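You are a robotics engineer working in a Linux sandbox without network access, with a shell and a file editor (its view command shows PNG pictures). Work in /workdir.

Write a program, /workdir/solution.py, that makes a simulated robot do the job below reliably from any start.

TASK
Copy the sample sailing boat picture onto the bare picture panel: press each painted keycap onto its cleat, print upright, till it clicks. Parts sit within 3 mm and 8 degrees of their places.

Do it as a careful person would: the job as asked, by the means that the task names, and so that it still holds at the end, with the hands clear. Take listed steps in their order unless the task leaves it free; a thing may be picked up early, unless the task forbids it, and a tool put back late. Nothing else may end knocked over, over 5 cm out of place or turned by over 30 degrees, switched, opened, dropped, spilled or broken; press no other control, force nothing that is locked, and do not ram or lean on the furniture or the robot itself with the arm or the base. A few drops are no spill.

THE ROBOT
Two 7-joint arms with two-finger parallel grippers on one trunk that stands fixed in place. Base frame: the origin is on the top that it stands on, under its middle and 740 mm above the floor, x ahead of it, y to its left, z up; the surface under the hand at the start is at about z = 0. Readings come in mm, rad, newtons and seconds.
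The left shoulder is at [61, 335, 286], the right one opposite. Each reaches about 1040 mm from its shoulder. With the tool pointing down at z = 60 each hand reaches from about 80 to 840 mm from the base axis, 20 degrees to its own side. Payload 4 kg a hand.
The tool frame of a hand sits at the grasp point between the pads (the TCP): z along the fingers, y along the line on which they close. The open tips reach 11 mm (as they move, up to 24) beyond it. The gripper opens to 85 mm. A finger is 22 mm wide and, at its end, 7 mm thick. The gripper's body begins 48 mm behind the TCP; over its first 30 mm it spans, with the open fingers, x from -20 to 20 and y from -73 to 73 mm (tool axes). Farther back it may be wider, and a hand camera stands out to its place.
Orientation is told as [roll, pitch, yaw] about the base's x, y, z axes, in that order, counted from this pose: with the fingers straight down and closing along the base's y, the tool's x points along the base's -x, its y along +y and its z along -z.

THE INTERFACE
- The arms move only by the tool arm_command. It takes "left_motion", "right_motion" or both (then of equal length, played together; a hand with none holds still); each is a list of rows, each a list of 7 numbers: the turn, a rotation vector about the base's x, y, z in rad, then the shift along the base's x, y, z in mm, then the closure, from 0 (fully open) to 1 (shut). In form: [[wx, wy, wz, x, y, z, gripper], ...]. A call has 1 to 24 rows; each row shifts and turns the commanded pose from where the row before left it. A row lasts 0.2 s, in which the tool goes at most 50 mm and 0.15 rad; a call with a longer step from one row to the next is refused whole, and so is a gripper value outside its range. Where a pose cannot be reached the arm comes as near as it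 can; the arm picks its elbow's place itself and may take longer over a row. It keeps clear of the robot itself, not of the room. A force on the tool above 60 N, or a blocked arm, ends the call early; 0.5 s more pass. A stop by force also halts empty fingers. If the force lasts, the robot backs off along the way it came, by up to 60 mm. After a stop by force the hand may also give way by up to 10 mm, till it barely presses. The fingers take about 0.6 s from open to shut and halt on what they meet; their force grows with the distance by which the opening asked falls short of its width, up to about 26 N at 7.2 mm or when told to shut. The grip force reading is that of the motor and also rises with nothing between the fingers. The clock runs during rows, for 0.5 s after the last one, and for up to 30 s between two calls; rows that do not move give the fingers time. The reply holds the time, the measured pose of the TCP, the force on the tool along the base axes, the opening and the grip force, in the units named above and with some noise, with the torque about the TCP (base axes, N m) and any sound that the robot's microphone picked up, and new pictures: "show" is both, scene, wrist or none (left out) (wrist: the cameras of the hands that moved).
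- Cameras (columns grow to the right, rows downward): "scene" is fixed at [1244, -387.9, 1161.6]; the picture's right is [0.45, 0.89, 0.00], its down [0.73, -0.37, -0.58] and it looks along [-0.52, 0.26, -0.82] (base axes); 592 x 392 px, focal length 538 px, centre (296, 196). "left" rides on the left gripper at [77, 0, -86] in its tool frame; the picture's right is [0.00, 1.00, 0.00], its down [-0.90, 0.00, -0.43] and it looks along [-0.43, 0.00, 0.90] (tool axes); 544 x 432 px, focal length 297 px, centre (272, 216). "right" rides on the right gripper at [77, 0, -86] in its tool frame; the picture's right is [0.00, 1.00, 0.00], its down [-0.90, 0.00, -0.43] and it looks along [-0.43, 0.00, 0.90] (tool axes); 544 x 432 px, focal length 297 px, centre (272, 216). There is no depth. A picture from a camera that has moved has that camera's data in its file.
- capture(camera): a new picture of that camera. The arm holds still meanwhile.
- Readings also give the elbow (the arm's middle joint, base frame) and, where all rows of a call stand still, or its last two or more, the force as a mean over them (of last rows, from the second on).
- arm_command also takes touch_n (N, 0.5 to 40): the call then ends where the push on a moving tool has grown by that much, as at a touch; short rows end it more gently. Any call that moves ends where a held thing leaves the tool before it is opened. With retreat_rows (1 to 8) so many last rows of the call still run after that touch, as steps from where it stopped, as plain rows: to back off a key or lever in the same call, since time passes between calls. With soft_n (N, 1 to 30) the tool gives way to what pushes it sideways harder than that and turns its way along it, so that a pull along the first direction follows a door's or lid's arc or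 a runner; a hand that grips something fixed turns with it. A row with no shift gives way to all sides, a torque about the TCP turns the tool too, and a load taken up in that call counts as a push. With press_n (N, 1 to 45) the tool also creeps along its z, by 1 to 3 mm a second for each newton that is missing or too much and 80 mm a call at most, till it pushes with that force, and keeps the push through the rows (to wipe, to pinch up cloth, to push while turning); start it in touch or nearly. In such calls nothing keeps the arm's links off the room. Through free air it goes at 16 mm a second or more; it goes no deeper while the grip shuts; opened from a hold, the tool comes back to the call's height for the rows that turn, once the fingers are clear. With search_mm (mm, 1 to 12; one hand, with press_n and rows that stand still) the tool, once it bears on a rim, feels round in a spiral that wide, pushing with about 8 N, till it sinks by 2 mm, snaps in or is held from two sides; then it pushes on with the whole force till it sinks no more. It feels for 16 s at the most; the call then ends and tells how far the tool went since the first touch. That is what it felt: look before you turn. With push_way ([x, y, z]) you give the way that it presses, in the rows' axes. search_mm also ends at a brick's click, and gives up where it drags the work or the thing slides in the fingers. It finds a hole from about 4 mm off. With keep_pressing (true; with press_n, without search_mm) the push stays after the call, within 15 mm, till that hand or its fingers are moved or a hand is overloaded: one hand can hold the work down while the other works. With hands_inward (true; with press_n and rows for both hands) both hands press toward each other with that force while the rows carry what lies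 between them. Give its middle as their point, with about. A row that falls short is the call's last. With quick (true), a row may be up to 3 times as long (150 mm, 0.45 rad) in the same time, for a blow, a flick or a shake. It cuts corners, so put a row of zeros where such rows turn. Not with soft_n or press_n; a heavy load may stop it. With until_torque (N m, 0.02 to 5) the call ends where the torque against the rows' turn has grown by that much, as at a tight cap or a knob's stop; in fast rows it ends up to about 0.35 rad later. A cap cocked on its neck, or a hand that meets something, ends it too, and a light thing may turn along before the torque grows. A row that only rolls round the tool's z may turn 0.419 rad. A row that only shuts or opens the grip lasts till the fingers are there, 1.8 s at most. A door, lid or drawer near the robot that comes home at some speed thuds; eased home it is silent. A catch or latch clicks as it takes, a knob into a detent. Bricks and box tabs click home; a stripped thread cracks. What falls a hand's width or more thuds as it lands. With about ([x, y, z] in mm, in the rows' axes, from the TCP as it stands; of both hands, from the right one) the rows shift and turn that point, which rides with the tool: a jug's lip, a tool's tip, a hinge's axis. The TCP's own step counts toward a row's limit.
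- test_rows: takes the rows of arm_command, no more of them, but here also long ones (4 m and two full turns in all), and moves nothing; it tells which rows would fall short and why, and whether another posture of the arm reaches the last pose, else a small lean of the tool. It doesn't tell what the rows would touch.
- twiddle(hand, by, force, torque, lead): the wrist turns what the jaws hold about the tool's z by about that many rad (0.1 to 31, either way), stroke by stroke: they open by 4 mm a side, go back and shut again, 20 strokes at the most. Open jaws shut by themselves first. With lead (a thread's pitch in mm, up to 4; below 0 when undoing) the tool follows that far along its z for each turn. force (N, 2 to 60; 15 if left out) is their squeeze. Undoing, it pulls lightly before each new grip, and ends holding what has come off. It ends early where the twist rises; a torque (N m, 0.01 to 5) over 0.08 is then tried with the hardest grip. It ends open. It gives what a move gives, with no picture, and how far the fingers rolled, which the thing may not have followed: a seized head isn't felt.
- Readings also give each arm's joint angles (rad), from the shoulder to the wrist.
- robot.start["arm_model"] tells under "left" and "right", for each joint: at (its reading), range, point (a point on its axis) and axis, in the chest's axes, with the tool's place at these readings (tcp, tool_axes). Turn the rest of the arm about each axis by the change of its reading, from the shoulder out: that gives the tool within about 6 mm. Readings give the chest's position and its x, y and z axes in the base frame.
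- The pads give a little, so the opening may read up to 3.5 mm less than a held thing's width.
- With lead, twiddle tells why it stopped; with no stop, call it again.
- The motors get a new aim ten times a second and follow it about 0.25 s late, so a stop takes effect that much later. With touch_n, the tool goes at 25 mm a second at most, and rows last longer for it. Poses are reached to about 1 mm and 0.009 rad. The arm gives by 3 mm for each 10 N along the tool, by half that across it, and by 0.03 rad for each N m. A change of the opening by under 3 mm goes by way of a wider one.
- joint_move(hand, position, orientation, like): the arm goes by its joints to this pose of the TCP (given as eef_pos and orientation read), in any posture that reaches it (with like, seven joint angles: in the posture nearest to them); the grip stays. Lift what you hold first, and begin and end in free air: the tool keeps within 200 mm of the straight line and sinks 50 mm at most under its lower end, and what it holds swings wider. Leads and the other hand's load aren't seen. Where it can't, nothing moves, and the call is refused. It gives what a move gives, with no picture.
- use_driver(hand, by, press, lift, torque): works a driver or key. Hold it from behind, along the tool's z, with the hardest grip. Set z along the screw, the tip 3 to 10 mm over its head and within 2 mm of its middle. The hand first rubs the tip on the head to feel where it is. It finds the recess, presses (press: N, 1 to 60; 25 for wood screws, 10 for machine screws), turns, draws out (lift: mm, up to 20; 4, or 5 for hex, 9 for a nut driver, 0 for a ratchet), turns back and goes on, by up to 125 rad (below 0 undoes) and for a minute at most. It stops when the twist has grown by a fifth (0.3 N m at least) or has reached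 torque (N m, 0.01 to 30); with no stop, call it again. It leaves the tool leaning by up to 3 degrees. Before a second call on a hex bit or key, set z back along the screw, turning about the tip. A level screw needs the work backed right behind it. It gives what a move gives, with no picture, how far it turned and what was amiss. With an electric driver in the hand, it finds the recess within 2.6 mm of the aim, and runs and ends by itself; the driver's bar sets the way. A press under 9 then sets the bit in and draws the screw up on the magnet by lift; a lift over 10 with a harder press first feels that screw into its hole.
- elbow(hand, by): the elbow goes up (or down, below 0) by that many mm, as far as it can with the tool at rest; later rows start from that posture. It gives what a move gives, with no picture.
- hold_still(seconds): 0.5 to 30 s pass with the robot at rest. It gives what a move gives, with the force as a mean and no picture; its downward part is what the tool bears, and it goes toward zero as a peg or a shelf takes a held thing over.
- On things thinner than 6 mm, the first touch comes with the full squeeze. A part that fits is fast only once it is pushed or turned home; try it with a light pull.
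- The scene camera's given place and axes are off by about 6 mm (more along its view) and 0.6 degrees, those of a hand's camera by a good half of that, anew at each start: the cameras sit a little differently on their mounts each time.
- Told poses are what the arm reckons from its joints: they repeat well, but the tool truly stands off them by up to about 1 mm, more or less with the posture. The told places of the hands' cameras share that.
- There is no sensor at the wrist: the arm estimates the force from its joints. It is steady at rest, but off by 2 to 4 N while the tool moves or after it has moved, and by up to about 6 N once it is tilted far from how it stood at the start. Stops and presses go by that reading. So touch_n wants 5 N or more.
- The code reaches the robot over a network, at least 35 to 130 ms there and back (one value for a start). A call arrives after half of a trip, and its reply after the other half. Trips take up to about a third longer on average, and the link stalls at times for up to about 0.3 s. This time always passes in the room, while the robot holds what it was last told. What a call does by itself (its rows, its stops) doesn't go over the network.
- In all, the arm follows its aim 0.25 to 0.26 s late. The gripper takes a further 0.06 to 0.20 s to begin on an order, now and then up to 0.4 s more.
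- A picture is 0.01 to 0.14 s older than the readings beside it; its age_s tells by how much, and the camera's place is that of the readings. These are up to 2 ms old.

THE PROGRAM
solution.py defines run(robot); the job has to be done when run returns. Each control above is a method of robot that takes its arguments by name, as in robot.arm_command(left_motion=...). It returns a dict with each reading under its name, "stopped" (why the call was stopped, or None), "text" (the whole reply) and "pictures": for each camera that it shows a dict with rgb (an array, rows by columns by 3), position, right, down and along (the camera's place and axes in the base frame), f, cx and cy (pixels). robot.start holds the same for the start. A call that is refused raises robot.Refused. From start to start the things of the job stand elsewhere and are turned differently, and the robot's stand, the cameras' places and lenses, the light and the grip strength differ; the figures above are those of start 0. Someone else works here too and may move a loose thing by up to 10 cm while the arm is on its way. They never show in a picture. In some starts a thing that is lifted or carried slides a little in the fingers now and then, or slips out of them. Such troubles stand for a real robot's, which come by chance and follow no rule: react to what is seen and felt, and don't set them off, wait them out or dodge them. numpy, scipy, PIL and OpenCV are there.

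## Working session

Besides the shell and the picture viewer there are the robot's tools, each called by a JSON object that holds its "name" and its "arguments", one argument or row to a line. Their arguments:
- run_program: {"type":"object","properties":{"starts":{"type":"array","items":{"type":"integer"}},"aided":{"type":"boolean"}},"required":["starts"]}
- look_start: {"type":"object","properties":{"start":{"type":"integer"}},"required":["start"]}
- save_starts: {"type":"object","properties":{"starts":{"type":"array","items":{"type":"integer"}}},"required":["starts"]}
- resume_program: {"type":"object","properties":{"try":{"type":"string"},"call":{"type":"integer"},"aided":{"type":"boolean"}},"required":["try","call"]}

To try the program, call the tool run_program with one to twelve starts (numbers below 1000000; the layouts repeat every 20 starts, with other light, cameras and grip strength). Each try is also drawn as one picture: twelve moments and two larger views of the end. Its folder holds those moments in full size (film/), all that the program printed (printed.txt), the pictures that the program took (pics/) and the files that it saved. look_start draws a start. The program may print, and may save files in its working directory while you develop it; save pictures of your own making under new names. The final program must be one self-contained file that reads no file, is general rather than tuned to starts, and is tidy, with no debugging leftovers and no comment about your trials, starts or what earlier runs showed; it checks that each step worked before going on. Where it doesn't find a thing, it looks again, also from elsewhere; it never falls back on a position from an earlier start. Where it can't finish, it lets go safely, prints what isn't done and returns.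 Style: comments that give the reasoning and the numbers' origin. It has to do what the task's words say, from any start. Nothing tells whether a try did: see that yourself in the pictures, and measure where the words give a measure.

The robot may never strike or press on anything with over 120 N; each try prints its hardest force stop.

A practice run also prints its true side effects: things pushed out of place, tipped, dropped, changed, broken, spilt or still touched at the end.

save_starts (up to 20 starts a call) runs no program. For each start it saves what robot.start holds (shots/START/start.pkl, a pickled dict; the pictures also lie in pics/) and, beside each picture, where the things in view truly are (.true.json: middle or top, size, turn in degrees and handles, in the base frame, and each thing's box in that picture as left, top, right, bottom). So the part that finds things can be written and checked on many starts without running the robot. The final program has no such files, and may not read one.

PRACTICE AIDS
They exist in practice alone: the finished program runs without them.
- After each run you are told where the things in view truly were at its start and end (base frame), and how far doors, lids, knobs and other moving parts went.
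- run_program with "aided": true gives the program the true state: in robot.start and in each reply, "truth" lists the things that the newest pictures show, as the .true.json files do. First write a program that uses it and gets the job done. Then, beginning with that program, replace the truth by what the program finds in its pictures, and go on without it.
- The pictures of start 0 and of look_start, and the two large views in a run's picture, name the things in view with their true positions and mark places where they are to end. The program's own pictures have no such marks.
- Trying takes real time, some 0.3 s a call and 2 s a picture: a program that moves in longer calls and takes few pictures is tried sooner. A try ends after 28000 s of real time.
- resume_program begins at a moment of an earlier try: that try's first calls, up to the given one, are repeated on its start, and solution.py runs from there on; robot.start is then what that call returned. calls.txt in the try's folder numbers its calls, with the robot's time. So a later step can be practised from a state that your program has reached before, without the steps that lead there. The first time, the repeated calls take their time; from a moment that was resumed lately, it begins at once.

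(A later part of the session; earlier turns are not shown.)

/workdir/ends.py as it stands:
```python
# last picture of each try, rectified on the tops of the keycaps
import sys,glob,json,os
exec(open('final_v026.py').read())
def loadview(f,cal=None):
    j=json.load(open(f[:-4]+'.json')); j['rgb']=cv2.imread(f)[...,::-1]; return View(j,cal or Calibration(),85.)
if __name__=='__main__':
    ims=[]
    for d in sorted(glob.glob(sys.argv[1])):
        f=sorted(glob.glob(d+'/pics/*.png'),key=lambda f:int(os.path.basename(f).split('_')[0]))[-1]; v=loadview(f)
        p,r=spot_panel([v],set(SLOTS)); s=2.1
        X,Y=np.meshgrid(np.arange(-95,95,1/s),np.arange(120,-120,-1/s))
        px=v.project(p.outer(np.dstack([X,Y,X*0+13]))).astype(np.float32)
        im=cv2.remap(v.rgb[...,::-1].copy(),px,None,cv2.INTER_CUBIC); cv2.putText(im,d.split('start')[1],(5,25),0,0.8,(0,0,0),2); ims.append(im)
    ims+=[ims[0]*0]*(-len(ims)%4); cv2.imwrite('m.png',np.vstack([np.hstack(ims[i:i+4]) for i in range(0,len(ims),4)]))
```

{"name": "run_program", "arguments": {
  "starts": [112,113,114,115,116,117,118,119,1012,121,122,130]
}}

```text
start 112: the program ran to its end; ended at 1119 s after 451 calls; force stops 0; side effects: none; picture: runs/031_start112/film.png
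truly, at the start (base frame, mm): bare picture panel middle [520.0, 70.0, 23.0], turned 0.0 degrees; wide painted keycap middle [830.0, 29.0, 16.0], turned -21.0 degrees; wide painted keycap middle [374.0, 200.0, 16.0], turned -128.0 degrees; wide painted keycap middle [694.0, 169.0, 16.0], turned 122.0 degrees; long painted keycap middle [763.0, 44.0, 16.0], turned 98.0 degrees; long painted keycap middle [669.0, -61.0, 16.0], turned -79.0 degrees; painted space bar middle [270.0, 155.0, 16.0], turned 166.0 degrees; square painted keycap middle [746.0, -274.0, 7.0], turned -60.0 degrees; square painted keycap middle [521.0, -216.0, 7.0], turned -125.0 degrees; wide painted keycap middle [248.0, -45.0, 16.0], turned -118.0 degrees; wide painted keycap middle [728.0, 112.0, 16.0], turned -101.0 degrees; wide painted keycap middle [365.0, -22.0, 16.0], turned -93.0 degrees; square painted keycap middle [711.0, -78.0, 16.0], turned -114.0 degrees; wide painted keycap middle [456.0, -101.0, 16.0], turned -82.0 degrees; square painted keycap middle [185.0, -7.0, 16.0], turned -152.0 degrees; wide painted keycap middle [188.0, 72.0, 16.0], turned -162.0 degrees
truly, at the end (base frame, mm): bare picture panel middle [521.0, 70.0, 23.0], turned 0.0 degrees; wide painted keycap middle [578.0, -32.0, 38.0], turned 0.0 degrees; wide painted keycap middle [464.0, -32.0, 38.0], turned 0.0 degrees; wide painted keycap middle [521.0, -32.0, 38.0], turned 0.0 degrees; long painted keycap middle [548.0, -3.0, 38.0], turned 0.0 degrees; long painted keycap middle [495.0, -3.0, 38.0], turned 0.0 degrees; painted space bar middle [521.0, 26.0, 38.0], turned 0.0 degrees; square painted keycap middle [591.0, 26.0, 38.0], turned 0.0 degrees; square painted keycap middle [451.0, 26.0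, 38.0], turned -2.0 degrees; wide painted keycap middle [546.0, 55.0, 38.0], turned 0.0 degrees; wide painted keycap middle [546.0, 84.0, 38.0], turned 1.0 degrees; wide painted keycap middle [496.0, 55.0, 38.0], turned -1.0 degrees; square painted keycap middle [506.0, 113.0, 38.0], turned 0.0 degrees; wide painted keycap middle [585.0, 55.0, 38.0], turned -1.0 degrees; square painted keycap middle [575.0, 84.0, 38.0], turned 4.0 degrees; wide painted keycap middle [496.0, 84.0, 38.0], turned 0.0 degrees
Setback: the brown space bar is not where it was seen.
Setback: the white W is not where it was seen.
Setback: the brown Shift is not where it was seen.
Done: all keycaps are clicked on.

start 113: the program ran to its end; ended at 1113 s after 451 calls; force stops 0; side effects: none; picture: runs/031_start113/film.png
truly, at the start (base frame, mm): bare picture panel middle [480.0, -70.0, 23.0], turned -180.0 degrees; wide painted keycap middle [232.0, 46.0, 16.0], turned -152.0 degrees; wide painted keycap middle [834.0, -11.0, 16.0], turned 108.0 degrees; wide painted keycap middle [146.0, 106.0, 16.0], turned 98.0 degrees; long painted keycap middle [269.0, -127.0, 16.0], turned 94.0 degrees; long painted keycap middle [167.0, -107.0, 16.0], turned -110.0 degrees; painted space bar middle [787.0, 35.0, 16.0], turned 79.0 degrees; square painted keycap middle [229.0, -130.0, 16.0], turned -139.0 degrees; square painted keycap middle [422.0, 193.0, 7.0], turned 84.0 degrees; wide painted keycap middle [724.0, 206.0, 7.0], turned 151.0 degrees; wide painted keycap middle [337.0, 202.0, 7.0], turned -96.0 degrees; wide painted keycap middle [682.0, -167.0, 16.0], turned 98.0 degrees; square painted keycap middle [229.0, -208.0, 16.0], turned 39.0 degrees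; wide painted keycap middle [808.0, -84.0, 16.0], turned -44.0 degrees; square painted keycap middle [776.0, -155.0, 16.0], turned -18.0 degrees; wide painted keycap middle [561.0, 220.0, 7.0], turned 136.0 degrees
truly, at the end (base frame, mm): bare picture panel middle [481.0, -70.0, 23.0], turned -180.0 degrees; wide painted keycap middle [537.0, 32.0, 38.0], turned -179.0 degrees; wide painted keycap middle [423.0, 32.0, 38.0], turned 180.0 degrees; wide painted keycap middle [480.0, 32.0, 38.0], turned -180.0 degrees; long painted keycap middle [507.0, 3.0, 38.0], turned 180.0 degrees; long painted keycap middle [454.0, 3.0, 38.0], turned 180.0 degrees; painted space bar middle [481.0, -26.0, 38.0], turned -180.0 degrees; square painted keycap middle [411.0, -26.0, 38.0], turned 177.0 degrees; square painted keycap middle [550.0, -26.0, 38.0], turned -180.0 degrees; wide painted keycap middle [456.0, -84.0, 38.0], turned 180.0 degrees; wide painted keycap middle [456.0, -55.0, 38.0], turned 180.0 degrees; wide painted keycap middle [505.0, -55.0, 38.0], turned -180.0 degrees; square painted keycap middle [496.0, -113.0, 38.0], turned -177.0 degrees; wide painted keycap middle [456.0, -113.0, 38.0], turned -180.0 degrees; square painted keycap middle [466.0, -142.0, 38.0], turned -180.0 degrees; wide painted keycap middle [505.0, -84.0, 38.0], turned 179.0 degrees
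Setback: no way for the right arm.
Done: all keycaps are clicked on.

start 114: the program ran to its end; ended at 1011 s after 415 calls; force stops 0; side effects: none; picture: runs/031_start114/film.png
truly, at the start (base frame, mm): bare picture panel middle [480.0, -70.0, 23.0], turned 180.0 degrees; wide painted keycap middle [219.0, -158.0, 16.0], turned -124.0 degrees; wide painted keycap middle [661.0, 90.0, 16.0], turned 59.0 degrees; wide painted keycap middle [208.0, -50.0, 16.0], turned -39.0 degrees; long painted keycap middle [322.0, -161.0, 16.0], turned -66.0 degrees; long painted keycap middle [144.0, -54.0, 16.0], turned 105.0 degrees; painted space bar middle [740.0, -97.0, 16.0], turned 45.0 degrees; square painted keycap middle [176.0, -163.0, 16.0], turned 150.0 degrees; square painted keycap middle [322.0, 92.0, 16.0], turned -6.0 degrees; wide painted keycap middle [730.0, 164.0, 7.0], turned -124.0 degrees; wide painted keycap middle [165.0, 9.0, 16.0], turned -38.0 degrees; wide painted keycap middle [653.0, 205.0, 7.0], turned 120.0 degrees; square painted keycap middle [424.0, 180.0, 7.0], turned -139.0 degrees; wide painted keycap middle [475.0, 102.0, 16.0], turned -91.0 degrees; square painted keycap middle [785.0, 16.0, 16.0], turned -48.0 degrees; wide painted keycap middle [833.0, -69.0, 16.0], turned -163.0 degrees
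truly, at the end (base frame, mm): bare picture panel middle [481.0, -70.0, 23.0], turned -180.0 degrees; wide painted keycap middle [481.0, 32.0, 38.0], turned -179.0 degrees; wide painted keycap middle [424.0, 32.0, 38.0], turned -180.0 degrees; wide painted keycap middle [538.0, 32.0, 38.0], turned -180.0 degrees; long painted keycap middle [507.0, 3.0, 38.0], turned -180.0 degrees; long painted keycap middle [454.0, 3.0, 38.0], turned -180.0 degrees; painted space bar middle [481.0, -26.0, 38.0], turned 180.0 degrees; square painted keycap middle [411.0, -26.0, 38.0], turned -180.0 degrees; square painted keycap middle [551.0, -26.0, 38.0], turned -177.0 degrees; wide painted keycap middle [456.0, -113.0, 38.0], turned 180.0 degrees; wide painted keycap middle [456.0, -55.0, 38.0], turned 179.0 degrees; wide painted keycap middle [506.0, -55.0, 38.0], turned 180.0 degrees; square painted keycap middle [535.0, -55.0, 38.0], turned 178.0 degrees; wide painted keycap middle [456.0, -84.0, 38.0], turned 179.0 degrees; square painted keycap middle [466.0, -142.0, 38.0], turned 180.0 degrees; wide painted keycap middle [506.0, -84.0, 38.0], turned -180.0 degrees
Done: all keycaps are clicked on.

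start 115: the program ran to its end; ended at 1187 s after 483 calls; force stops 0; side effects: none; picture: runs/031_start115/film.png
truly, at the start (base frame, mm): bare picture panel middle [530.0, -70.0, 23.0], turned -180.0 degrees; wide painted keycap middle [195.0, -69.0, 16.0], turned 33.0 degrees; wide painted keycap middle [868.0, -45.0, 16.0], turned 165.0 degrees; wide painted keycap middle [351.0, 146.0, 7.0], turned 165.0 degrees; long painted keycap middle [215.0, 127.0, 12.0], turned 130.0 degrees; long painted keycap middle [321.0, -179.0, 16.0], turned -170.0 degrees; painted space bar middle [777.0, 78.0, 16.0], turned -75.0 degrees; square painted keycap middle [502.0, 249.0, 7.0], turned -20.0 degrees; square painted keycap middle [548.0, 221.0, 7.0], turned 134.0 degrees; wide painted keycap middle [701.0, 128.0, 8.0], turned 169.0 degrees; wide painted keycap middle [363.0, -128.0, 16.0], turned 47.0 degrees; wide painted keycap middle [598.0, 252.0, 7.0], turned -60.0 degrees; square painted keycap middle [264.0, -18.0, 16.0], turned 114.0 degrees; wide painted keycap middle [571.0, 103.0, 16.0], turned 149.0 degrees; square painted keycap middle [840.0, -102.0, 16.0], turned -11.0 degrees; wide painted keycap middle [478.0, 128.0, 8.0], turned -170.0 degrees
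truly, at the end (base frame, mm): bare picture panel middle [531.0, -70.0, 23.0], turned 180.0 degrees; wide painted keycap middle [588.0, 31.0, 38.0], turned 179.0 degrees; wide painted keycap middle [474.0, 31.0, 38.0], turned 179.0 degrees; wide painted keycap middle [531.0, 31.0, 38.0], turned -180.0 degrees; long painted keycap middle [505.0, 2.0, 38.0], turned -180.0 degrees; long painted keycap middle [558.0, 2.0, 38.0], turned 179.0 degrees; painted space bar middle [531.0, -27.0, 38.0], turned 0.0 degrees; square painted keycap middle [601.0, -27.0, 38.0], turned 180.0 degrees; square painted keycap middle [461.0, -27.0, 38.0], turned -180.0 degrees; wide painted keycap middle [507.0, -114.0, 38.0], turned 180.0 degrees; wide painted keycap middle [507.0, -56.0, 38.0], turned -179.0 degrees; wide painted keycap middle [556.0, -56.0, 38.0], turned 180.0 degrees; square painted keycap middle [585.0, -56.0, 38.0], turned -180.0 degrees; wide painted keycap middle [468.0, -56.0, 38.0], turned -179.0 degrees; square painted keycap middle [516.0, -143.0, 38.0], turned 180.0 degrees; wide painted keycap middle [556.0, -85.0, 38.0], turned 179.0 degrees
Done: all keycaps are clicked on.

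start 116: the program ran to its end; ended at 1225 s after 495 calls; force stops 0; side effects: none; picture: runs/031_start116/film.png
truly, at the start (base frame, mm): bare picture panel middle [520.0, 70.0, 23.0], turned 0.0 degrees; wide painted keycap middle [598.0, -152.0, 7.0], turned -89.0 degrees; wide painted keycap middle [278.0, -181.0, 7.0], turned -174.0 degrees; wide painted keycap middle [817.0, 77.0, 16.0], turned 47.0 degrees; long painted keycap middle [599.0, -230.0, 7.0], turned 66.0 degrees; long painted keycap middle [679.0, -211.0, 7.0], turned 146.0 degrees; painted space bar middle [191.0, 66.0, 16.0], turned 109.0 degrees; square painted keycap middle [680.0, 190.0, 16.0], turned -33.0 degrees; square painted keycap middle [742.0, 102.0, 16.0], turned -161.0 degrees; wide painted keycap middle [367.0, 105.0, 16.0], turned 56.0 degrees; wide painted keycap middle [684.0, -39.0, 16.0], turned -10.0 degrees; wide painted keycap middle [371.0, -131.0, 8.0], turned -14.0 degrees; square painted keycap middle [732.0, 65.0, 16.0], turned 67.0 degrees; wide painted keycap middle [194.0, -34.0, 16.0], turned 143.0 degrees; square painted keycap middle [313.0, 187.0, 16.0], turned -141.0 degrees; wide painted keycap middle [225.0, -135.0, 7.0], turned -155.0 degrees
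truly, at the end (base frame, mm): bare picture panel middle [522.0, 70.0, 23.0], turned 0.0 degrees; wide painted keycap middle [465.0, -32.0, 38.0], turned 0.0 degrees; wide painted keycap middle [522.0, -31.0, 38.0], turned -1.0 degrees; wide painted keycap middle [579.0, -31.0, 38.0], turned 0.0 degrees; long painted keycap middle [495.0, -2.0, 38.0], turned 0.0 degrees; long painted keycap middle [548.0, -2.0, 38.0], turned 0.0 degrees; painted space bar middle [522.0, 27.0, 38.0], turned 0.0 degrees; square painted keycap middle [452.0, 26.0, 38.0], turned 0.0 degrees; square painted keycap middle [592.0, 27.0, 38.0], turned 0.0 degrees; wide painted keycap middle [546.0, 56.0, 38.0], turned 0.0 degrees; wide painted keycap middle [546.0, 85.0, 38.0], turned 0.0 degrees; wide painted keycap middle [497.0, 85.0, 38.0], turned 0.0 degrees; square painted keycap middle [506.0, 114.0, 38.0], turned 0.0 degrees; wide painted keycap middle [585.0, 56.0, 38.0], turned 0.0 degrees; square painted keycap middle [537.0, 143.0, 38.0], turned 2.0 degrees; wide painted keycap middle [497.0, 56.0, 38.0], turned -1.0 degrees
Setback: the fingers missed the brown Shift.
Setback: the right arm stopped: stopped in row 9 (right hand): the held thing left the tool; the commanded pose is now the measured one.
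Setback: the white Enter is not where it was seen.
Done: all keycaps are clicked on.

start 117: the program ran to its end; ended at 1005 s after 425 calls; force stops 0; side effects: none; picture: runs/031_start117/film.png
truly, at the start (base frame, mm): bare picture panel middle [480.0, -70.0, 23.0], turned -180.0 degrees; wide painted keycap middle [230.0, 116.0, 14.0], turned 73.0 degrees; wide painted keycap middle [818.0, 162.0, 7.0], turned -42.0 degrees; wide painted keycap middle [214.0, -152.0, 16.0], turned -147.0 degrees; long painted keycap middle [296.0, 43.0, 16.0], turned -177.0 degrees; long painted keycap middle [289.0, -110.0, 16.0], turned 55.0 degrees; painted space bar middle [757.0, 12.0, 16.0], turned 26.0 degrees; square painted keycap middle [138.0, -140.0, 16.0], turned -134.0 degrees; wide painted keycap middle [797.0, -63.0, 16.0], turned 12.0 degrees; wide painted keycap middle [750.0, -172.0, 16.0], turned -21.0 degrees; wide painted keycap middle [811.0, 83.0, 16.0], turned -6.0 degrees; square painted keycap middle [432.0, 180.0, 7.0], turned 66.0 degrees; wide painted keycap middle [418.0, 97.0, 16.0], turned 2.0 degrees; wide painted keycap middle [353.0, 147.0, 7.0], turned 81.0 degrees; square painted keycap middle [680.0, -98.0, 16.0], turned -65.0 degrees; square painted keycap middle [278.0, 118.0, 12.0], turned 35.0 degrees
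truly, at the end (base frame, mm): bare picture panel middle [481.0, -70.0, 23.0], turned -180.0 degrees; wide painted keycap middle [538.0, 32.0, 38.0], turned -180.0 degrees; wide painted keycap middle [424.0, 32.0, 38.0], turned -180.0 degrees; wide painted keycap middle [481.0, 32.0, 38.0], turned 179.0 degrees; long painted keycap middle [455.0, 3.0, 38.0], turned 180.0 degrees; long painted keycap middle [508.0, 3.0, 38.0], turned -180.0 degrees; painted space bar middle [481.0, -26.0, 38.0], turned -180.0 degrees; square painted keycap middle [551.0, -26.0, 38.0], turned -180.0 degrees; square painted keycap middle [411.0, -26.0, 38.0], turned -179.0 degrees; wide painted keycap middle [456.0, -84.0, 38.0], turned 180.0 degrees; wide painted keycap middle [456.0, -55.0, 38.0], turned 180.0 degrees; wide painted keycap middle [506.0, -84.0, 38.0], turned 180.0 degrees; square painted keycap middle [496.0, -113.0, 38.0], turned 180.0 degrees; wide painted keycap middle [456.0, -113.0, 38.0], turned 180.0 degrees; square painted keycap middle [427.0, -84.0, 38.0], turned 180.0 degrees; wide painted keycap middle [506.0, -55.0, 38.0], turned 180.0 degrees
Done: all keycaps are clicked on.

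start 118: the program ran to its end; ended at 1102 s after 440 calls; force stops 0; side effects: none; picture: runs/031_start118/film.png
truly, at the start (base frame, mm): bare picture panel middle [520.0, 70.0, 23.0], turned 0.0 degrees; wide painted keycap middle [728.0, -260.0, 7.0], turned 51.0 degrees; wide painted keycap middle [245.0, 172.0, 16.0], turned -176.0 degrees; wide painted keycap middle [576.0, -104.0, 16.0], turned -162.0 degrees; long painted keycap middle [623.0, -201.0, 7.0], turned -107.0 degrees; long painted keycap middle [858.0, -21.0, 16.0], turned 88.0 degrees; painted space bar middle [308.0, 110.0, 16.0], turned 6.0 degrees; square painted keycap middle [776.0, -27.0, 16.0], turned -161.0 degrees; square painted keycap middle [713.0, -185.0, 7.0], turned 170.0 degrees; wide painted keycap middle [190.0, -65.0, 16.0], turned -38.0 degrees; wide painted keycap middle [746.0, 93.0, 16.0], turned 56.0 degrees; wide painted keycap middle [345.0, 168.0, 16.0], turned -35.0 degrees; square painted keycap middle [475.0, -150.0, 7.0], turned 134.0 degrees; wide painted keycap middle [171.0, 2.0, 16.0], turned -171.0 degrees; square painted keycap middle [208.0, 107.0, 16.0], turned 162.0 degrees; wide painted keycap middle [260.0, -107.0, 16.0], turned 21.0 degrees
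truly, at the end (base frame, mm): bare picture panel middle [521.0, 69.0, 23.0], turned 0.0 degrees; wide painted keycap middle [578.0, -32.0, 38.0], turned 0.0 degrees; wide painted keycap middle [521.0, -32.0, 38.0], turned 0.0 degrees; wide painted keycap middle [464.0, -32.0, 38.0], turned -1.0 degrees; long painted keycap middle [495.0, -3.0, 38.0], turned 0.0 degrees; long painted keycap middle [548.0, -3.0, 38.0], turned 0.0 degrees; painted space bar middle [521.0, 26.0, 38.0], turned 0.0 degrees; square painted keycap middle [591.0, 26.0, 38.0], turned 0.0 degrees; square painted keycap middle [452.0, 26.0, 38.0], turned 0.0 degrees; wide painted keycap middle [546.0, 113.0, 38.0], turned 1.0 degrees; wide painted keycap middle [546.0, 84.0, 38.0], turned 0.0 degrees; wide painted keycap middle [497.0, 55.0, 38.0], turned -1.0 degrees; square painted keycap middle [506.0, 113.0, 38.0], turned -3.0 degrees; wide painted keycap middle [546.0, 55.0, 38.0], turned 0.0 degrees; square painted keycap middle [576.0, 84.0, 38.0], turned 0.0 degrees; wide painted keycap middle [497.0, 84.0, 38.0], turned 0.0 degrees
Done: all keycaps are clicked on.

start 119: the program ran to its end; ended at 1272 s after 528 calls; force stops 0; side effects: none; picture: runs/031_start119/film.png
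truly, at the start (base frame, mm): bare picture panel middle [530.0, -70.0, 23.0], turned -180.0 degrees; wide painted keycap middle [628.0, 138.0, 7.0], turned -139.0 degrees; wide painted keycap middle [762.0, -128.0, 16.0], turned 117.0 degrees; wide painted keycap middle [198.0, -118.0, 16.0], turned 9.0 degrees; long painted keycap middle [204.0, -2.0, 16.0], turned -86.0 degrees; long painted keycap middle [201.0, -163.0, 16.0], turned 170.0 degrees; painted space bar middle [874.0, -70.0, 16.0], turned 87.0 degrees; square painted keycap middle [278.0, 43.0, 16.0], turned -37.0 degrees; square painted keycap middle [233.0, 148.0, 7.0], turned 36.0 degrees; wide painted keycap middle [796.0, -36.0, 16.0], turned -91.0 degrees; wide painted keycap middle [289.0, -162.0, 16.0], turned 175.0 degrees; wide painted keycap middle [600.0, 196.0, 7.0], turned 119.0 degrees; square painted keycap middle [408.0, 210.0, 7.0], turned 70.0 degrees; wide painted keycap middle [620.0, 278.0, 7.0], turned -168.0 degrees; square painted keycap middle [877.0, 90.0, 16.0], turned -93.0 degrees; wide painted keycap middle [736.0, -174.0, 16.0], turned -8.0 degrees
truly, at the end (base frame, mm): bare picture panel middle [531.0, -70.0, 23.0], turned -180.0 degrees; wide painted keycap middle [531.0, 32.0, 38.0], turned -180.0 degrees; wide painted keycap middle [474.0, 32.0, 38.0], turned 180.0 degrees; wide painted keycap middle [588.0, 32.0, 38.0], turned 180.0 degrees; long painted keycap middle [558.0, 3.0, 38.0], turned 180.0 degrees; long painted keycap middle [505.0, 3.0, 38.0], turned 180.0 degrees; painted space bar middle [531.0, -26.0, 38.0], turned -180.0 degrees; square painted keycap middle [601.0, -26.0, 38.0], turned -180.0 degrees; square painted keycap middle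 [461.0, -26.0, 38.0], turned 180.0 degrees; wide painted keycap middle [507.0, -113.0, 38.0], turned -180.0 degrees; wide painted keycap middle [468.0, -55.0, 38.0], turned -180.0 degrees; wide painted keycap middle [556.0, -84.0, 38.0], turned -180.0 degrees; square painted keycap middle [586.0, -55.0, 38.0], turned 180.0 degrees; wide painted keycap middle [507.0, -84.0, 38.0], turned -180.0 degrees; square painted keycap middle [516.0, -142.0, 38.0], turned -180.0 degrees; wide painted keycap middle [556.0, -55.0, 38.0], turned 180.0 degrees
Setback: the right arm stopped: stopped in row 12 (right hand): the held thing left the tool; the commanded pose is now the measured one.
Setback: the right arm stopped: stopped in row 8 (right hand): the held thing left the tool; the commanded pose is now the measured one.
Done: all keycaps are clicked on.

start 1012: the program ran to its end; ended at 1067 s after 440 calls; force stops 0; side effects: none; picture: runs/031_start1012/film.png
truly, at the start (base frame, mm): bare picture panel middle [520.0, 70.0, 23.0], turned 0.0 degrees; wide painted keycap middle [830.0, 29.0, 16.0], turned -21.0 degrees; wide painted keycap middle [374.0, 200.0, 16.0], turned -128.0 degrees; wide painted keycap middle [694.0, 169.0, 16.0], turned 122.0 degrees; long painted keycap middle [763.0, 44.0, 16.0], turned 98.0 degrees; long painted keycap middle [669.0, -61.0, 16.0], turned -79.0 degrees; painted space bar middle [270.0, 155.0, 16.0], turned 166.0 degrees; square painted keycap middle [746.0, -274.0, 7.0], turned -60.0 degrees; square painted keycap middle [521.0, -216.0, 7.0], turned -125.0 degrees; wide painted keycap middle [248.0, -45.0, 16.0], turned -118.0 degrees; wide painted keycap middle [728.0, 112.0, 16.0],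 turned -101.0 degrees; wide painted keycap middle [365.0, -22.0, 16.0], turned -93.0 degrees; square painted keycap middle [711.0, -78.0, 16.0], turned -114.0 degrees; wide painted keycap middle [456.0, -101.0, 16.0], turned -82.0 degrees; square painted keycap middle [185.0, -7.0, 16.0], turned -152.0 degrees; wide painted keycap middle [188.0, 72.0, 16.0], turned -162.0 degrees
truly, at the end (base frame, mm): bare picture panel middle [521.0, 70.0, 23.0], turned 0.0 degrees; wide painted keycap middle [578.0, -32.0, 38.0], turned 0.0 degrees; wide painted keycap middle [464.0, -32.0, 38.0], turned 0.0 degrees; wide painted keycap middle [521.0, -32.0, 38.0], turned 0.0 degrees; long painted keycap middle [548.0, -3.0, 38.0], turned 0.0 degrees; long painted keycap middle [495.0, -3.0, 38.0], turned 1.0 degrees; painted space bar middle [521.0, 26.0, 38.0], turned 0.0 degrees; square painted keycap middle [591.0, 26.0, 38.0], turned 0.0 degrees; square painted keycap middle [451.0, 26.0, 38.0], turned 0.0 degrees; wide painted keycap middle [546.0, 55.0, 38.0], turned 0.0 degrees; wide painted keycap middle [546.0, 84.0, 38.0], turned 0.0 degrees; wide painted keycap middle [497.0, 55.0, 38.0], turned 0.0 degrees; square painted keycap middle [506.0, 113.0, 38.0], turned -2.0 degrees; wide painted keycap middle [585.0, 55.0, 38.0], turned 0.0 degrees; square painted keycap middle [575.0, 84.0, 38.0], turned 0.0 degrees; wide painted keycap middle [497.0, 84.0, 38.0], turned 1.0 degrees
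Setback: the brown X is not where it was seen.
Done: all keycaps are clicked on.

start 121: the program ran to its end; ended at 1051 s after 425 calls; force stops 0; side effects: none; picture: runs/031_start121/film.png
truly, at the start (base frame, mm): bare picture panel middle [527.0, 66.0, 23.0], turned 0.0 degrees; wide painted keycap middle [746.0, -6.0, 16.0], turned 18.0 degrees; wide painted keycap middle [408.0, -118.0, 15.0], turned -85.0 degrees; wide painted keycap middle [732.0, 181.0, 16.0], turned -80.0 degrees; long painted keycap middle [719.0, -126.0, 13.0], turned -97.0 degrees; long painted keycap middle [827.0, -51.0, 16.0], turned -171.0 degrees; painted space bar middle [214.0, -133.0, 13.0], turned -81.0 degrees; square painted keycap middle [688.0, -229.0, 7.0], turned 107.0 degrees; square painted keycap middle [445.0, -167.0, 7.0], turned 18.0 degrees; wide painted keycap middle [271.0, -168.0, 7.0], turned -74.0 degrees; wide painted keycap middle [705.0, 126.0, 16.0], turned -59.0 degrees; wide painted keycap middle [183.0, 32.0, 16.0], turned -156.0 degrees; square painted keycap middle [526.0, -122.0, 12.0], turned -141.0 degrees; wide painted keycap middle [224.0, 118.0, 16.0], turned -39.0 degrees; square painted keycap middle [233.0, 60.0, 16.0], turned 132.0 degrees; wide painted keycap middle [570.0, -128.0, 12.0], turned 119.0 degrees
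truly, at the end (base frame, mm): bare picture panel middle [528.0, 66.0, 23.0], turned 0.0 degrees; wide painted keycap middle [586.0, -35.0, 38.0], turned 1.0 degrees; wide painted keycap middle [472.0, -36.0, 38.0], turned 0.0 degrees; wide painted keycap middle [529.0, -36.0, 38.0], turned 0.0 degrees; long painted keycap middle [502.0, -7.0, 38.0], turned 0.0 degrees; long painted keycap middle [555.0, -7.0, 38.0], turned 0.0 degrees; painted space bar middle [528.0, 22.0, 38.0], turned 0.0 degrees; square painted keycap middle [598.0, 23.0, 38.0], turned 1.0 degrees; square painted keycap middle [458.0, 22.0, 38.0], turned 1.0 degrees; wide painted keycap middle [553.0, 51.0, 38.0], turned 1.0 degrees; wide painted keycap middle [592.0, 52.0, 38.0], turned 0.0 degrees; wide painted keycap middle [504.0, 51.0, 38.0], turned 1.0 degrees; square painted keycap middle [513.0, 109.0, 38.0], turned 0.0 degrees; wide painted keycap middle [553.0, 80.0, 38.0], turned 0.0 degrees; square painted keycap middle [582.0, 81.0, 38.0], turned 0.0 degrees; wide painted keycap middle [503.0, 80.0, 38.0], turned 1.0 degrees
Done: all keycaps are clicked on.

start 122: the program ran to its end; ended at 1185 s after 471 calls; force stops 0; side effects: none; picture: runs/031_start122/film.png
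truly, at the start (base frame, mm): bare picture panel middle [480.0, -70.0, 23.0], turned 180.0 degrees; wide painted keycap middle [545.0, 212.0, 7.0], turned 110.0 degrees; wide painted keycap middle [652.0, 200.0, 7.0], turned -21.0 degrees; wide painted keycap middle [165.0, -186.0, 16.0], turned 21.0 degrees; long painted keycap middle [307.0, -149.0, 16.0], turned 139.0 degrees; long painted keycap middle [401.0, 210.0, 7.0], turned -44.0 degrees; painted space bar middle [757.0, -179.0, 16.0], turned -114.0 degrees; square painted keycap middle [197.0, 223.0, 7.0], turned 74.0 degrees; square painted keycap middle [242.0, 241.0, 7.0], turned -54.0 degrees; wide painted keycap middle [782.0, 81.0, 16.0], turned 140.0 degrees; wide painted keycap middle [162.0, -103.0, 16.0], turned -31.0 degrees; wide painted keycap middle [628.0, -153.0, 16.0], turned 75.0 degrees; square painted keycap middle [196.0, 141.0, 7.0], turned 16.0 degrees; wide painted keycap middle [824.0, -31.0, 16.0], turned -44.0 degrees; square painted keycap middle [698.0, -54.0, 16.0], turned 88.0 degrees; wide painted keycap middle [766.0, 212.0, 7.0], turned -29.0 degrees
truly, at the end (base frame, mm): bare picture panel middle [481.0, -70.0, 23.0], turned -180.0 degrees; wide painted keycap middle [538.0, 31.0, 38.0], turned 180.0 degrees; wide painted keycap middle [424.0, 31.0, 38.0], turned 180.0 degrees; wide painted keycap middle [481.0, 31.0, 38.0], turned -180.0 degrees; long painted keycap middle [507.0, 2.0, 38.0], turned 180.0 degrees; long painted keycap middle [454.0, 2.0, 38.0], turned 180.0 degrees; painted space bar middle [481.0, -27.0, 38.0], turned 0.0 degrees; square painted keycap middle [551.0, -27.0, 38.0], turned -179.0 degrees; square painted keycap middle [411.0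, -27.0, 38.0], turned -180.0 degrees; wide painted keycap middle [456.0, -85.0, 38.0], turned -179.0 degrees; wide painted keycap middle [456.0, -56.0, 38.0], turned -180.0 degrees; wide painted keycap middle [506.0, -56.0, 38.0], turned -180.0 degrees; square painted keycap middle [535.0, -56.0, 38.0], turned 180.0 degrees; wide painted keycap middle [456.0, -114.0, 38.0], turned -180.0 degrees; square painted keycap middle [466.0, -143.0, 38.0], turned 180.0 degrees; wide painted keycap middle [506.0, -85.0, 38.0], turned 179.0 degrees
Setback: the left arm stopped: stopped in row 5 (left hand): the held thing left the tool; the commanded pose is now the measured one.
Done: all keycaps are clicked on.

start 130: the program ran to its end; ended at 1093 s after 457 calls; force stops 0; side effects: none; picture: runs/031_start130/film.png
truly, at the start (base frame, mm): bare picture panel middle [520.0, 70.0, 23.0], turned 0.0 degrees; wide painted keycap middle [415.0, -183.0, 7.0], turned 65.0 degrees; wide painted keycap middle [250.0, -224.0, 7.0], turned -23.0 degrees; wide painted keycap middle [812.0, 28.0, 16.0], turned 74.0 degrees; long painted keycap middle [868.0, -99.0, 16.0], turned 43.0 degrees; long painted keycap middle [700.0, -47.0, 16.0], turned 76.0 degrees; painted space bar middle [351.0, 41.0, 16.0], turned 61.0 degrees; square painted keycap middle [622.0, -101.0, 16.0], turned 33.0 degrees; square painted keycap middle [725.0, -99.0, 16.0], turned 131.0 degrees; wide painted keycap middle [300.0, -86.0, 16.0], turned -97.0 degrees; wide painted keycap middle [767.0, 181.0, 16.0], turned 68.0 degrees; wide painted keycap middle [572.0, -179.0, 7.0], turned 147.0 degrees; square painted keycap middle [514.0, -101.0, 16.0], turned 143.0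 degrees; wide painted keycap middle [229.0, 27.0, 16.0], turned -130.0 degrees; square painted keycap middle [241.0, -79.0, 16.0], turned 73.0 degrees; wide painted keycap middle [184.0, 101.0, 16.0], turned -156.0 degrees
truly, at the end (base frame, mm): bare picture panel middle [522.0, 70.0, 23.0], turned 0.0 degrees; wide painted keycap middle [522.0, -32.0, 38.0], turned 0.0 degrees; wide painted keycap middle [465.0, -32.0, 38.0], turned 0.0 degrees; wide painted keycap middle [579.0, -32.0, 38.0], turned 0.0 degrees; long painted keycap middle [548.0, -3.0, 38.0], turned 0.0 degrees; long painted keycap middle [495.0, -3.0, 38.0], turned 1.0 degrees; painted space bar middle [522.0, 26.0, 38.0], turned 0.0 degrees; square painted keycap middle [452.0, 26.0, 38.0], turned 0.0 degrees; square painted keycap middle [591.0, 26.0, 38.0], turned 2.0 degrees; wide painted keycap middle [585.0, 55.0, 38.0], turned 1.0 degrees; wide painted keycap middle [546.0, 113.0, 38.0], turned 0.0 degrees; wide painted keycap middle [497.0, 84.0, 38.0], turned 0.0 degrees; square painted keycap middle [506.0, 113.0, 38.0], turned 0.0 degrees; wide painted keycap middle [546.0, 55.0, 38.0], turned 0.0 degrees; square painted keycap middle [576.0, 84.0, 38.0], turned 0.0 degrees; wide painted keycap middle [497.0, 55.0, 38.0], turned 0.0 degrees
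Done: all keycaps are clicked on.
```

```bash
cd /workdir && cmp solution.py final_v031.py && echo same && wc -l solution.py && python ends.py 'runs/031_*' && ls -la m.png
```

```text
same
2128 solution.py
-rw-r--r-- 1 agent agent 3153439 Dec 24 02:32 m.png
```

```bash
cd /workdir && grep -nE "open\(|pickle|np\.load|imwrite|imread|truth|\.save\(" solution.py; python -m pyflakes solution.py 2>/dev/null; sed -n 1,140p solution.py
```

```text
"""Copy the sailing boat: find every painted keycap and click it onto its cleat.

The hand cameras are first calibrated on the panel's cleats, and then sweep the table. Each keycap
is measured from two sides by fitting its shape and its print. One that lies upright goes straight
onto its cleat; one that is overturned or awkward to reach is first set down where it is easier to
take. It is let go on the cleat and pressed home with the shut fingertips, and its height, its click
and a picture tell whether that worked. After any setback the job goes on from a new look.

Lengths are in mm and angles in rad, in the robot's base frame unless said otherwise.
"""
import itertools
from collections import Counter, namedtuple
from functools import cache, cached_property

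import cv2
import numpy as np
from scipy.spatial.transform import Rotation

# ---------------------------------------------------------------------------------------------
# The things of the job, as measured on them
# ---------------------------------------------------------------------------------------------

UNIT = 19.05                    # keyboard pitch; a keycap is a number of units long, less a gap
CAP_GAP = 1.05
CAP_WIDTH = UNIT - CAP_GAP
CAP_HEIGHT = 13.0
CAP_TAPER = 2.3                 # each side leans in by 10 degrees

Kind = namedtuple("Kind", "name paint units legend em")       # em: the size of its type
BACK = Kind("blue Back", "blue", 2, "Back", 10.8)
SHIFT = Kind("brown Shift", "brown", 2.75, "Shift", 10.8)
SPACE = Kind("brown space bar", "brown", 6.25, "", 0)
KEY_X = Kind("brown X", "brown", 1, "X", 12.2)
ENTER = Kind("white Enter", "white", 2, "Enter", 10.4)
KEY_W = Kind("white W", "white", 1, "W", 11.7)
CAPS = Kind("red Caps", "red", 2, "Caps", 8.8)
KEY_R = Kind("red R", "red", 1, "R", 12.2)
TAB = Kind("green Tab", "green", 1.5, "Tab", 10.7)
KINDS = (BACK, SHIFT, SPACE, KEY_X, ENTER, KEY_W, CAPS, KEY_R, TAB)

# The boat as the sample shows it, from the waves up to the flag: each keycap with the distance
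# of its middle from the mast. The rows are evenly spaced and centred on the panel.
ROW_PITCH = 29.0
BOAT = (
    ((BACK, -57.1), (BACK, 0), (BACK, 57.1)),
    ((SHIFT, -26.7), (SHIFT, 26.7)),
    ((KEY_X, -70.0), (SPACE, 0), (KEY_X, 70.0)),
    ((KEY_R, -54.2), (CAPS, -24.7), (ENTER, 24.7), (ENTER, 63.7)),
    ((CAPS, -24.7), (ENTER, 24.7), (KEY_W, 54.2)),
    ((KEY_R, -15.2), (ENTER, 24.7)),
    ((KEY_W, 15.2),),
    ((TAB, 19.9),),
)
Slot = namedtuple("Slot", "kind x y")
SLOTS = tuple(Slot(kind, x, (row - 3.5) * ROW_PITCH)
              for row, caps in enumerate(BOAT) for kind, x in caps)

BOARD_SIZE = np.array([800.0, 320.0, 9.0])      # the grey work board on the table
PANEL_SIZE = np.array([230.0, 276.0, 22.0])     # up to the orange face
FACE_Z = BOARD_SIZE[2] + PANEL_SIZE[2]
PICTURE_Z = FACE_Z + CAP_HEIGHT                 # the tops of the mounted keycaps
FRAME_WIDTH, FRAME_HEIGHT = 10.0, 6.0           # the dark rim on that face
CLEAT_INSET, CLEAT_HEIGHT, CLEAT_CHAMFER = 3.0, 6.0, 1.2


# ---------------------------------------------------------------------------------------------
# Geometry
# ---------------------------------------------------------------------------------------------

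UP = np.array([0.0, 0.0, 1.0])


def turn(vector):
    """Rotation matrix (or a stack of them) of a rotation vector."""
    return Rotation.from_rotvec(vector).as_matrix()


def about_x(angle):
    c, s = np.cos(angle), np.sin(angle)
    return np.array([[1, 0, 0], [0, c, -s], [0, s, c]])


def about_y(angle):
    c, s = np.cos(angle), np.sin(angle)
    return np.array([[c, 0, s], [0, 1, 0], [-s, 0, c]])


def about_z(angle):
    c, s = np.cos(angle), np.sin(angle)
    return np.array([[c, -s, 0], [s, c, 0], [0, 0, 1]])


def angle_between(axes_a, axes_b):
    return np.arccos(np.clip((np.sum(axes_a * axes_b) - 1) / 2, -1, 1))


def wrap(angle):
    return (angle + np.pi) % (2 * np.pi) - np.pi


def length(vector):
    return float(np.linalg.norm(vector))


class Pose:
    """A frame: its origin and, as the columns of a matrix, its axes."""

    def __init__(self, origin, axes=np.eye(3)):
        self.origin = np.array(origin, float)
        self.axes = np.array(axes, float)

    def __matmul__(self, other):
        return Pose(self.outer(other.origin), self.axes @ other.axes)

    def inverse(self):
        return Pose(-self.origin @ self.axes, self.axes.T)

    def outer(self, points):
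        return np.asarray(points, float) @ self.axes.T + self.origin

    def inner(self, points):
        return (np.asarray(points, float) - self.origin) @ self.axes

    def shifted(self, shift):
        return Pose(self.origin + shift, self.axes)

    def near(self, other, distance, angle):
        return (length(self.origin - other.origin) < distance
                and angle_between(self.axes, other.axes) < angle)

    @property
    def yaw(self):
        return np.arctan2(self.axes[1, 0], self.axes[0, 0])

    @property
    def tilt(self):
        return np.arccos(np.clip(self.axes[2, 2], -1, 1))


def level(x, y, z, yaw):
```

View /workdir/m.png

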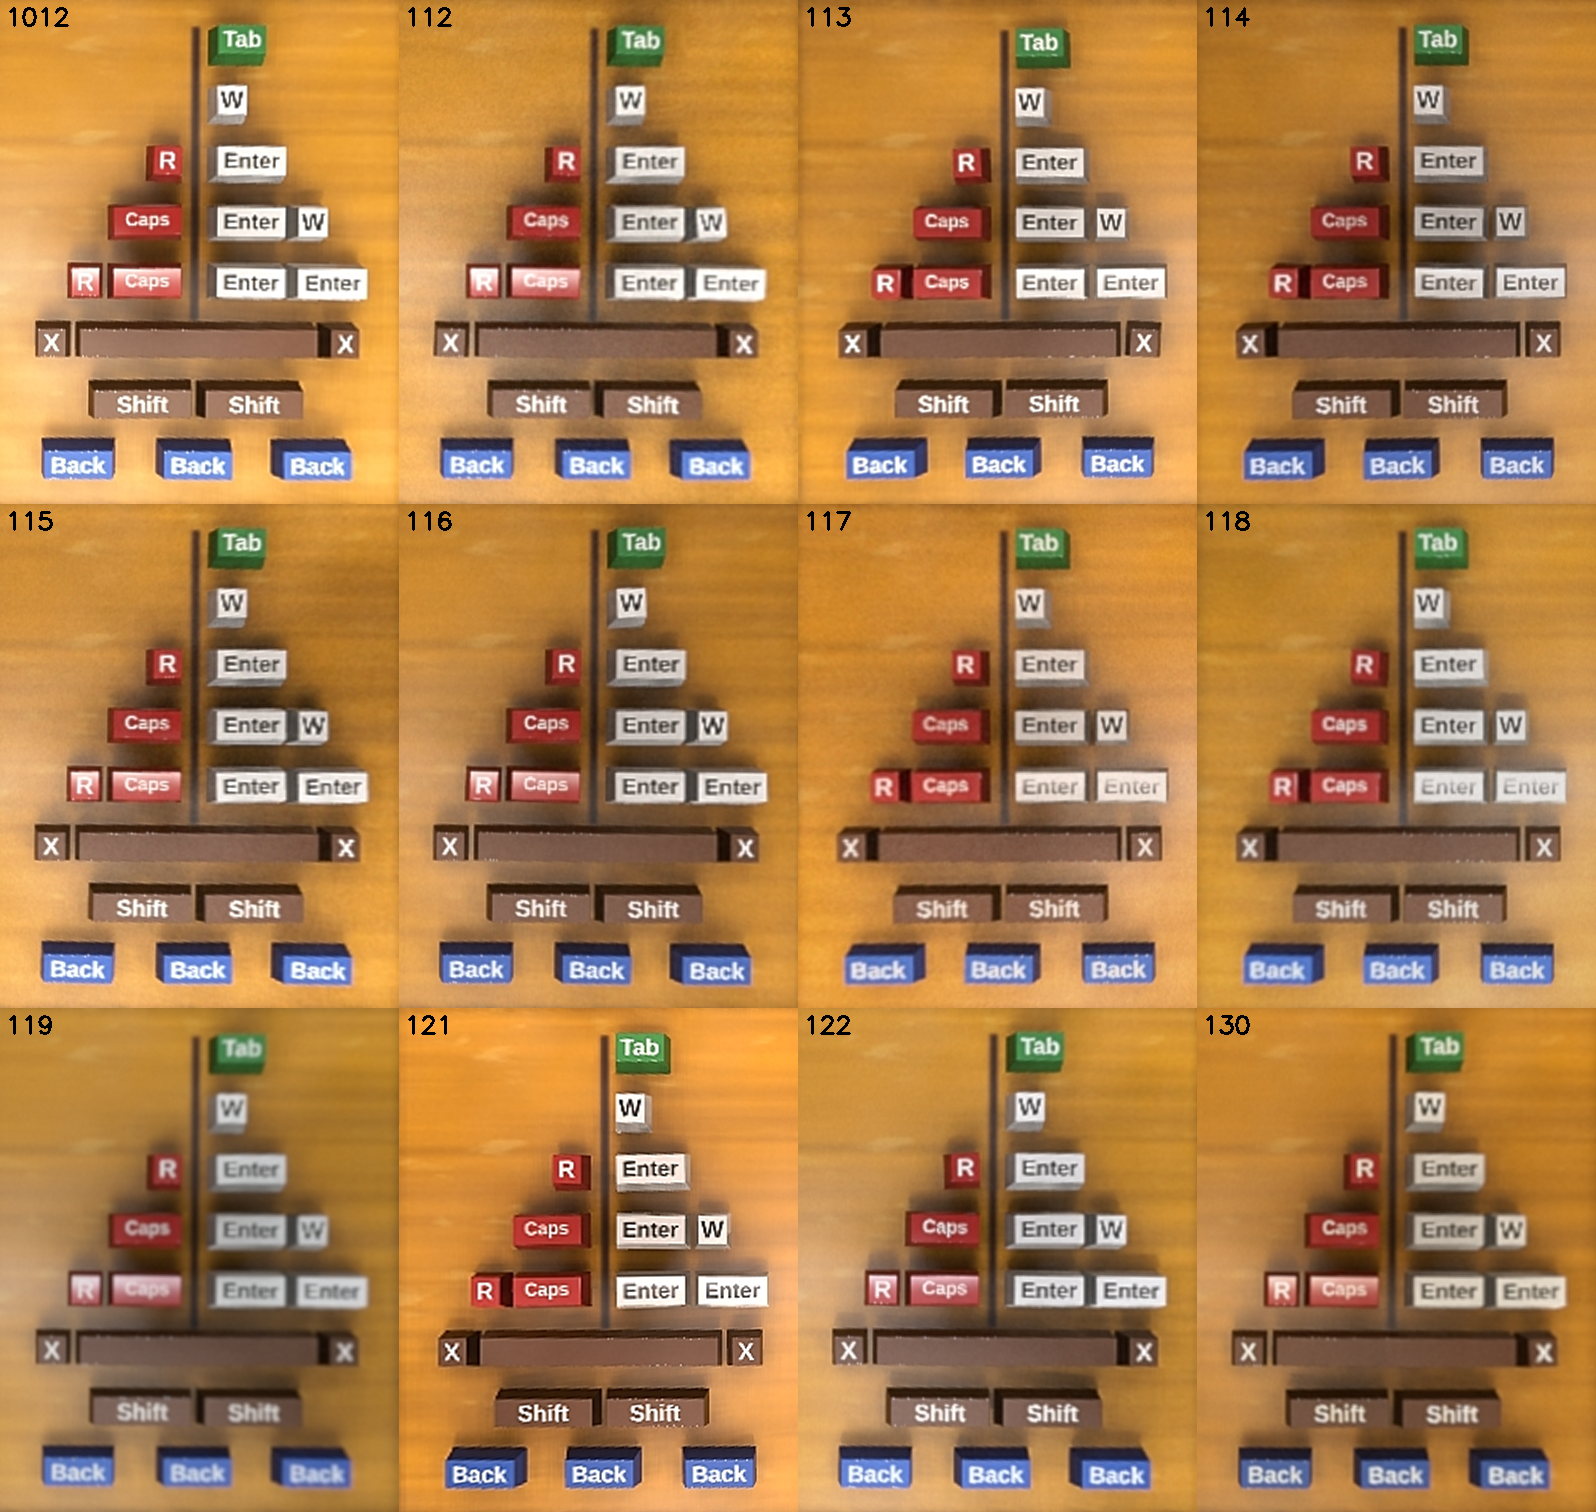

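```bash
cd /workdir && for d in runs/031_*; do echo "== $d"; cat $d/printed.txt | cut -c1-200; done
```

```text
== runs/031_start1012
Setback: the brown X is not where it was seen.
Done: all keycaps are clicked on.
== runs/031_start112
Setback: the brown space bar is not where it was seen.
Setback: the white W is not where it was seen.
Setback: the brown Shift is not where it was seen.
Done: all keycaps are clicked on.
== runs/031_start113
Setback: no way for the right arm.
Done: all keycaps are clicked on.
== runs/031_start114
Done: all keycaps are clicked on.
== runs/031_start115
Done: all keycaps are clicked on.
== runs/031_start116
Setback: the fingers missed the brown Shift.
Setback: the right arm stopped: stopped in row 9 (right hand): the held thing left the tool; the commanded pose is now the measured one.
Setback: the white Enter is not where it was seen.
Done: all keycaps are clicked on.
== runs/031_start117
Done: all keycaps are clicked on.
== runs/031_start118
Done: all keycaps are clicked on.
== runs/031_start119
Setback: the right arm stopped: stopped in row 12 (right hand): the held thing left the tool; the commanded pose is now the measured one.
Setback: the right arm stopped: stopped in row 8 (right hand): the held thing left the tool; the commanded pose is now the measured one.
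Done: all keycaps are clicked on.
== runs/031_start121
Done: all keycaps are clicked on.
== runs/031_start122
Setback: the left arm stopped: stopped in row 5 (left hand): the held thing left the tool; the commanded pose is now the measured one.
Done: all keycaps are clicked on.
== runs/031_start130
Done: all keycaps are clicked on.
```

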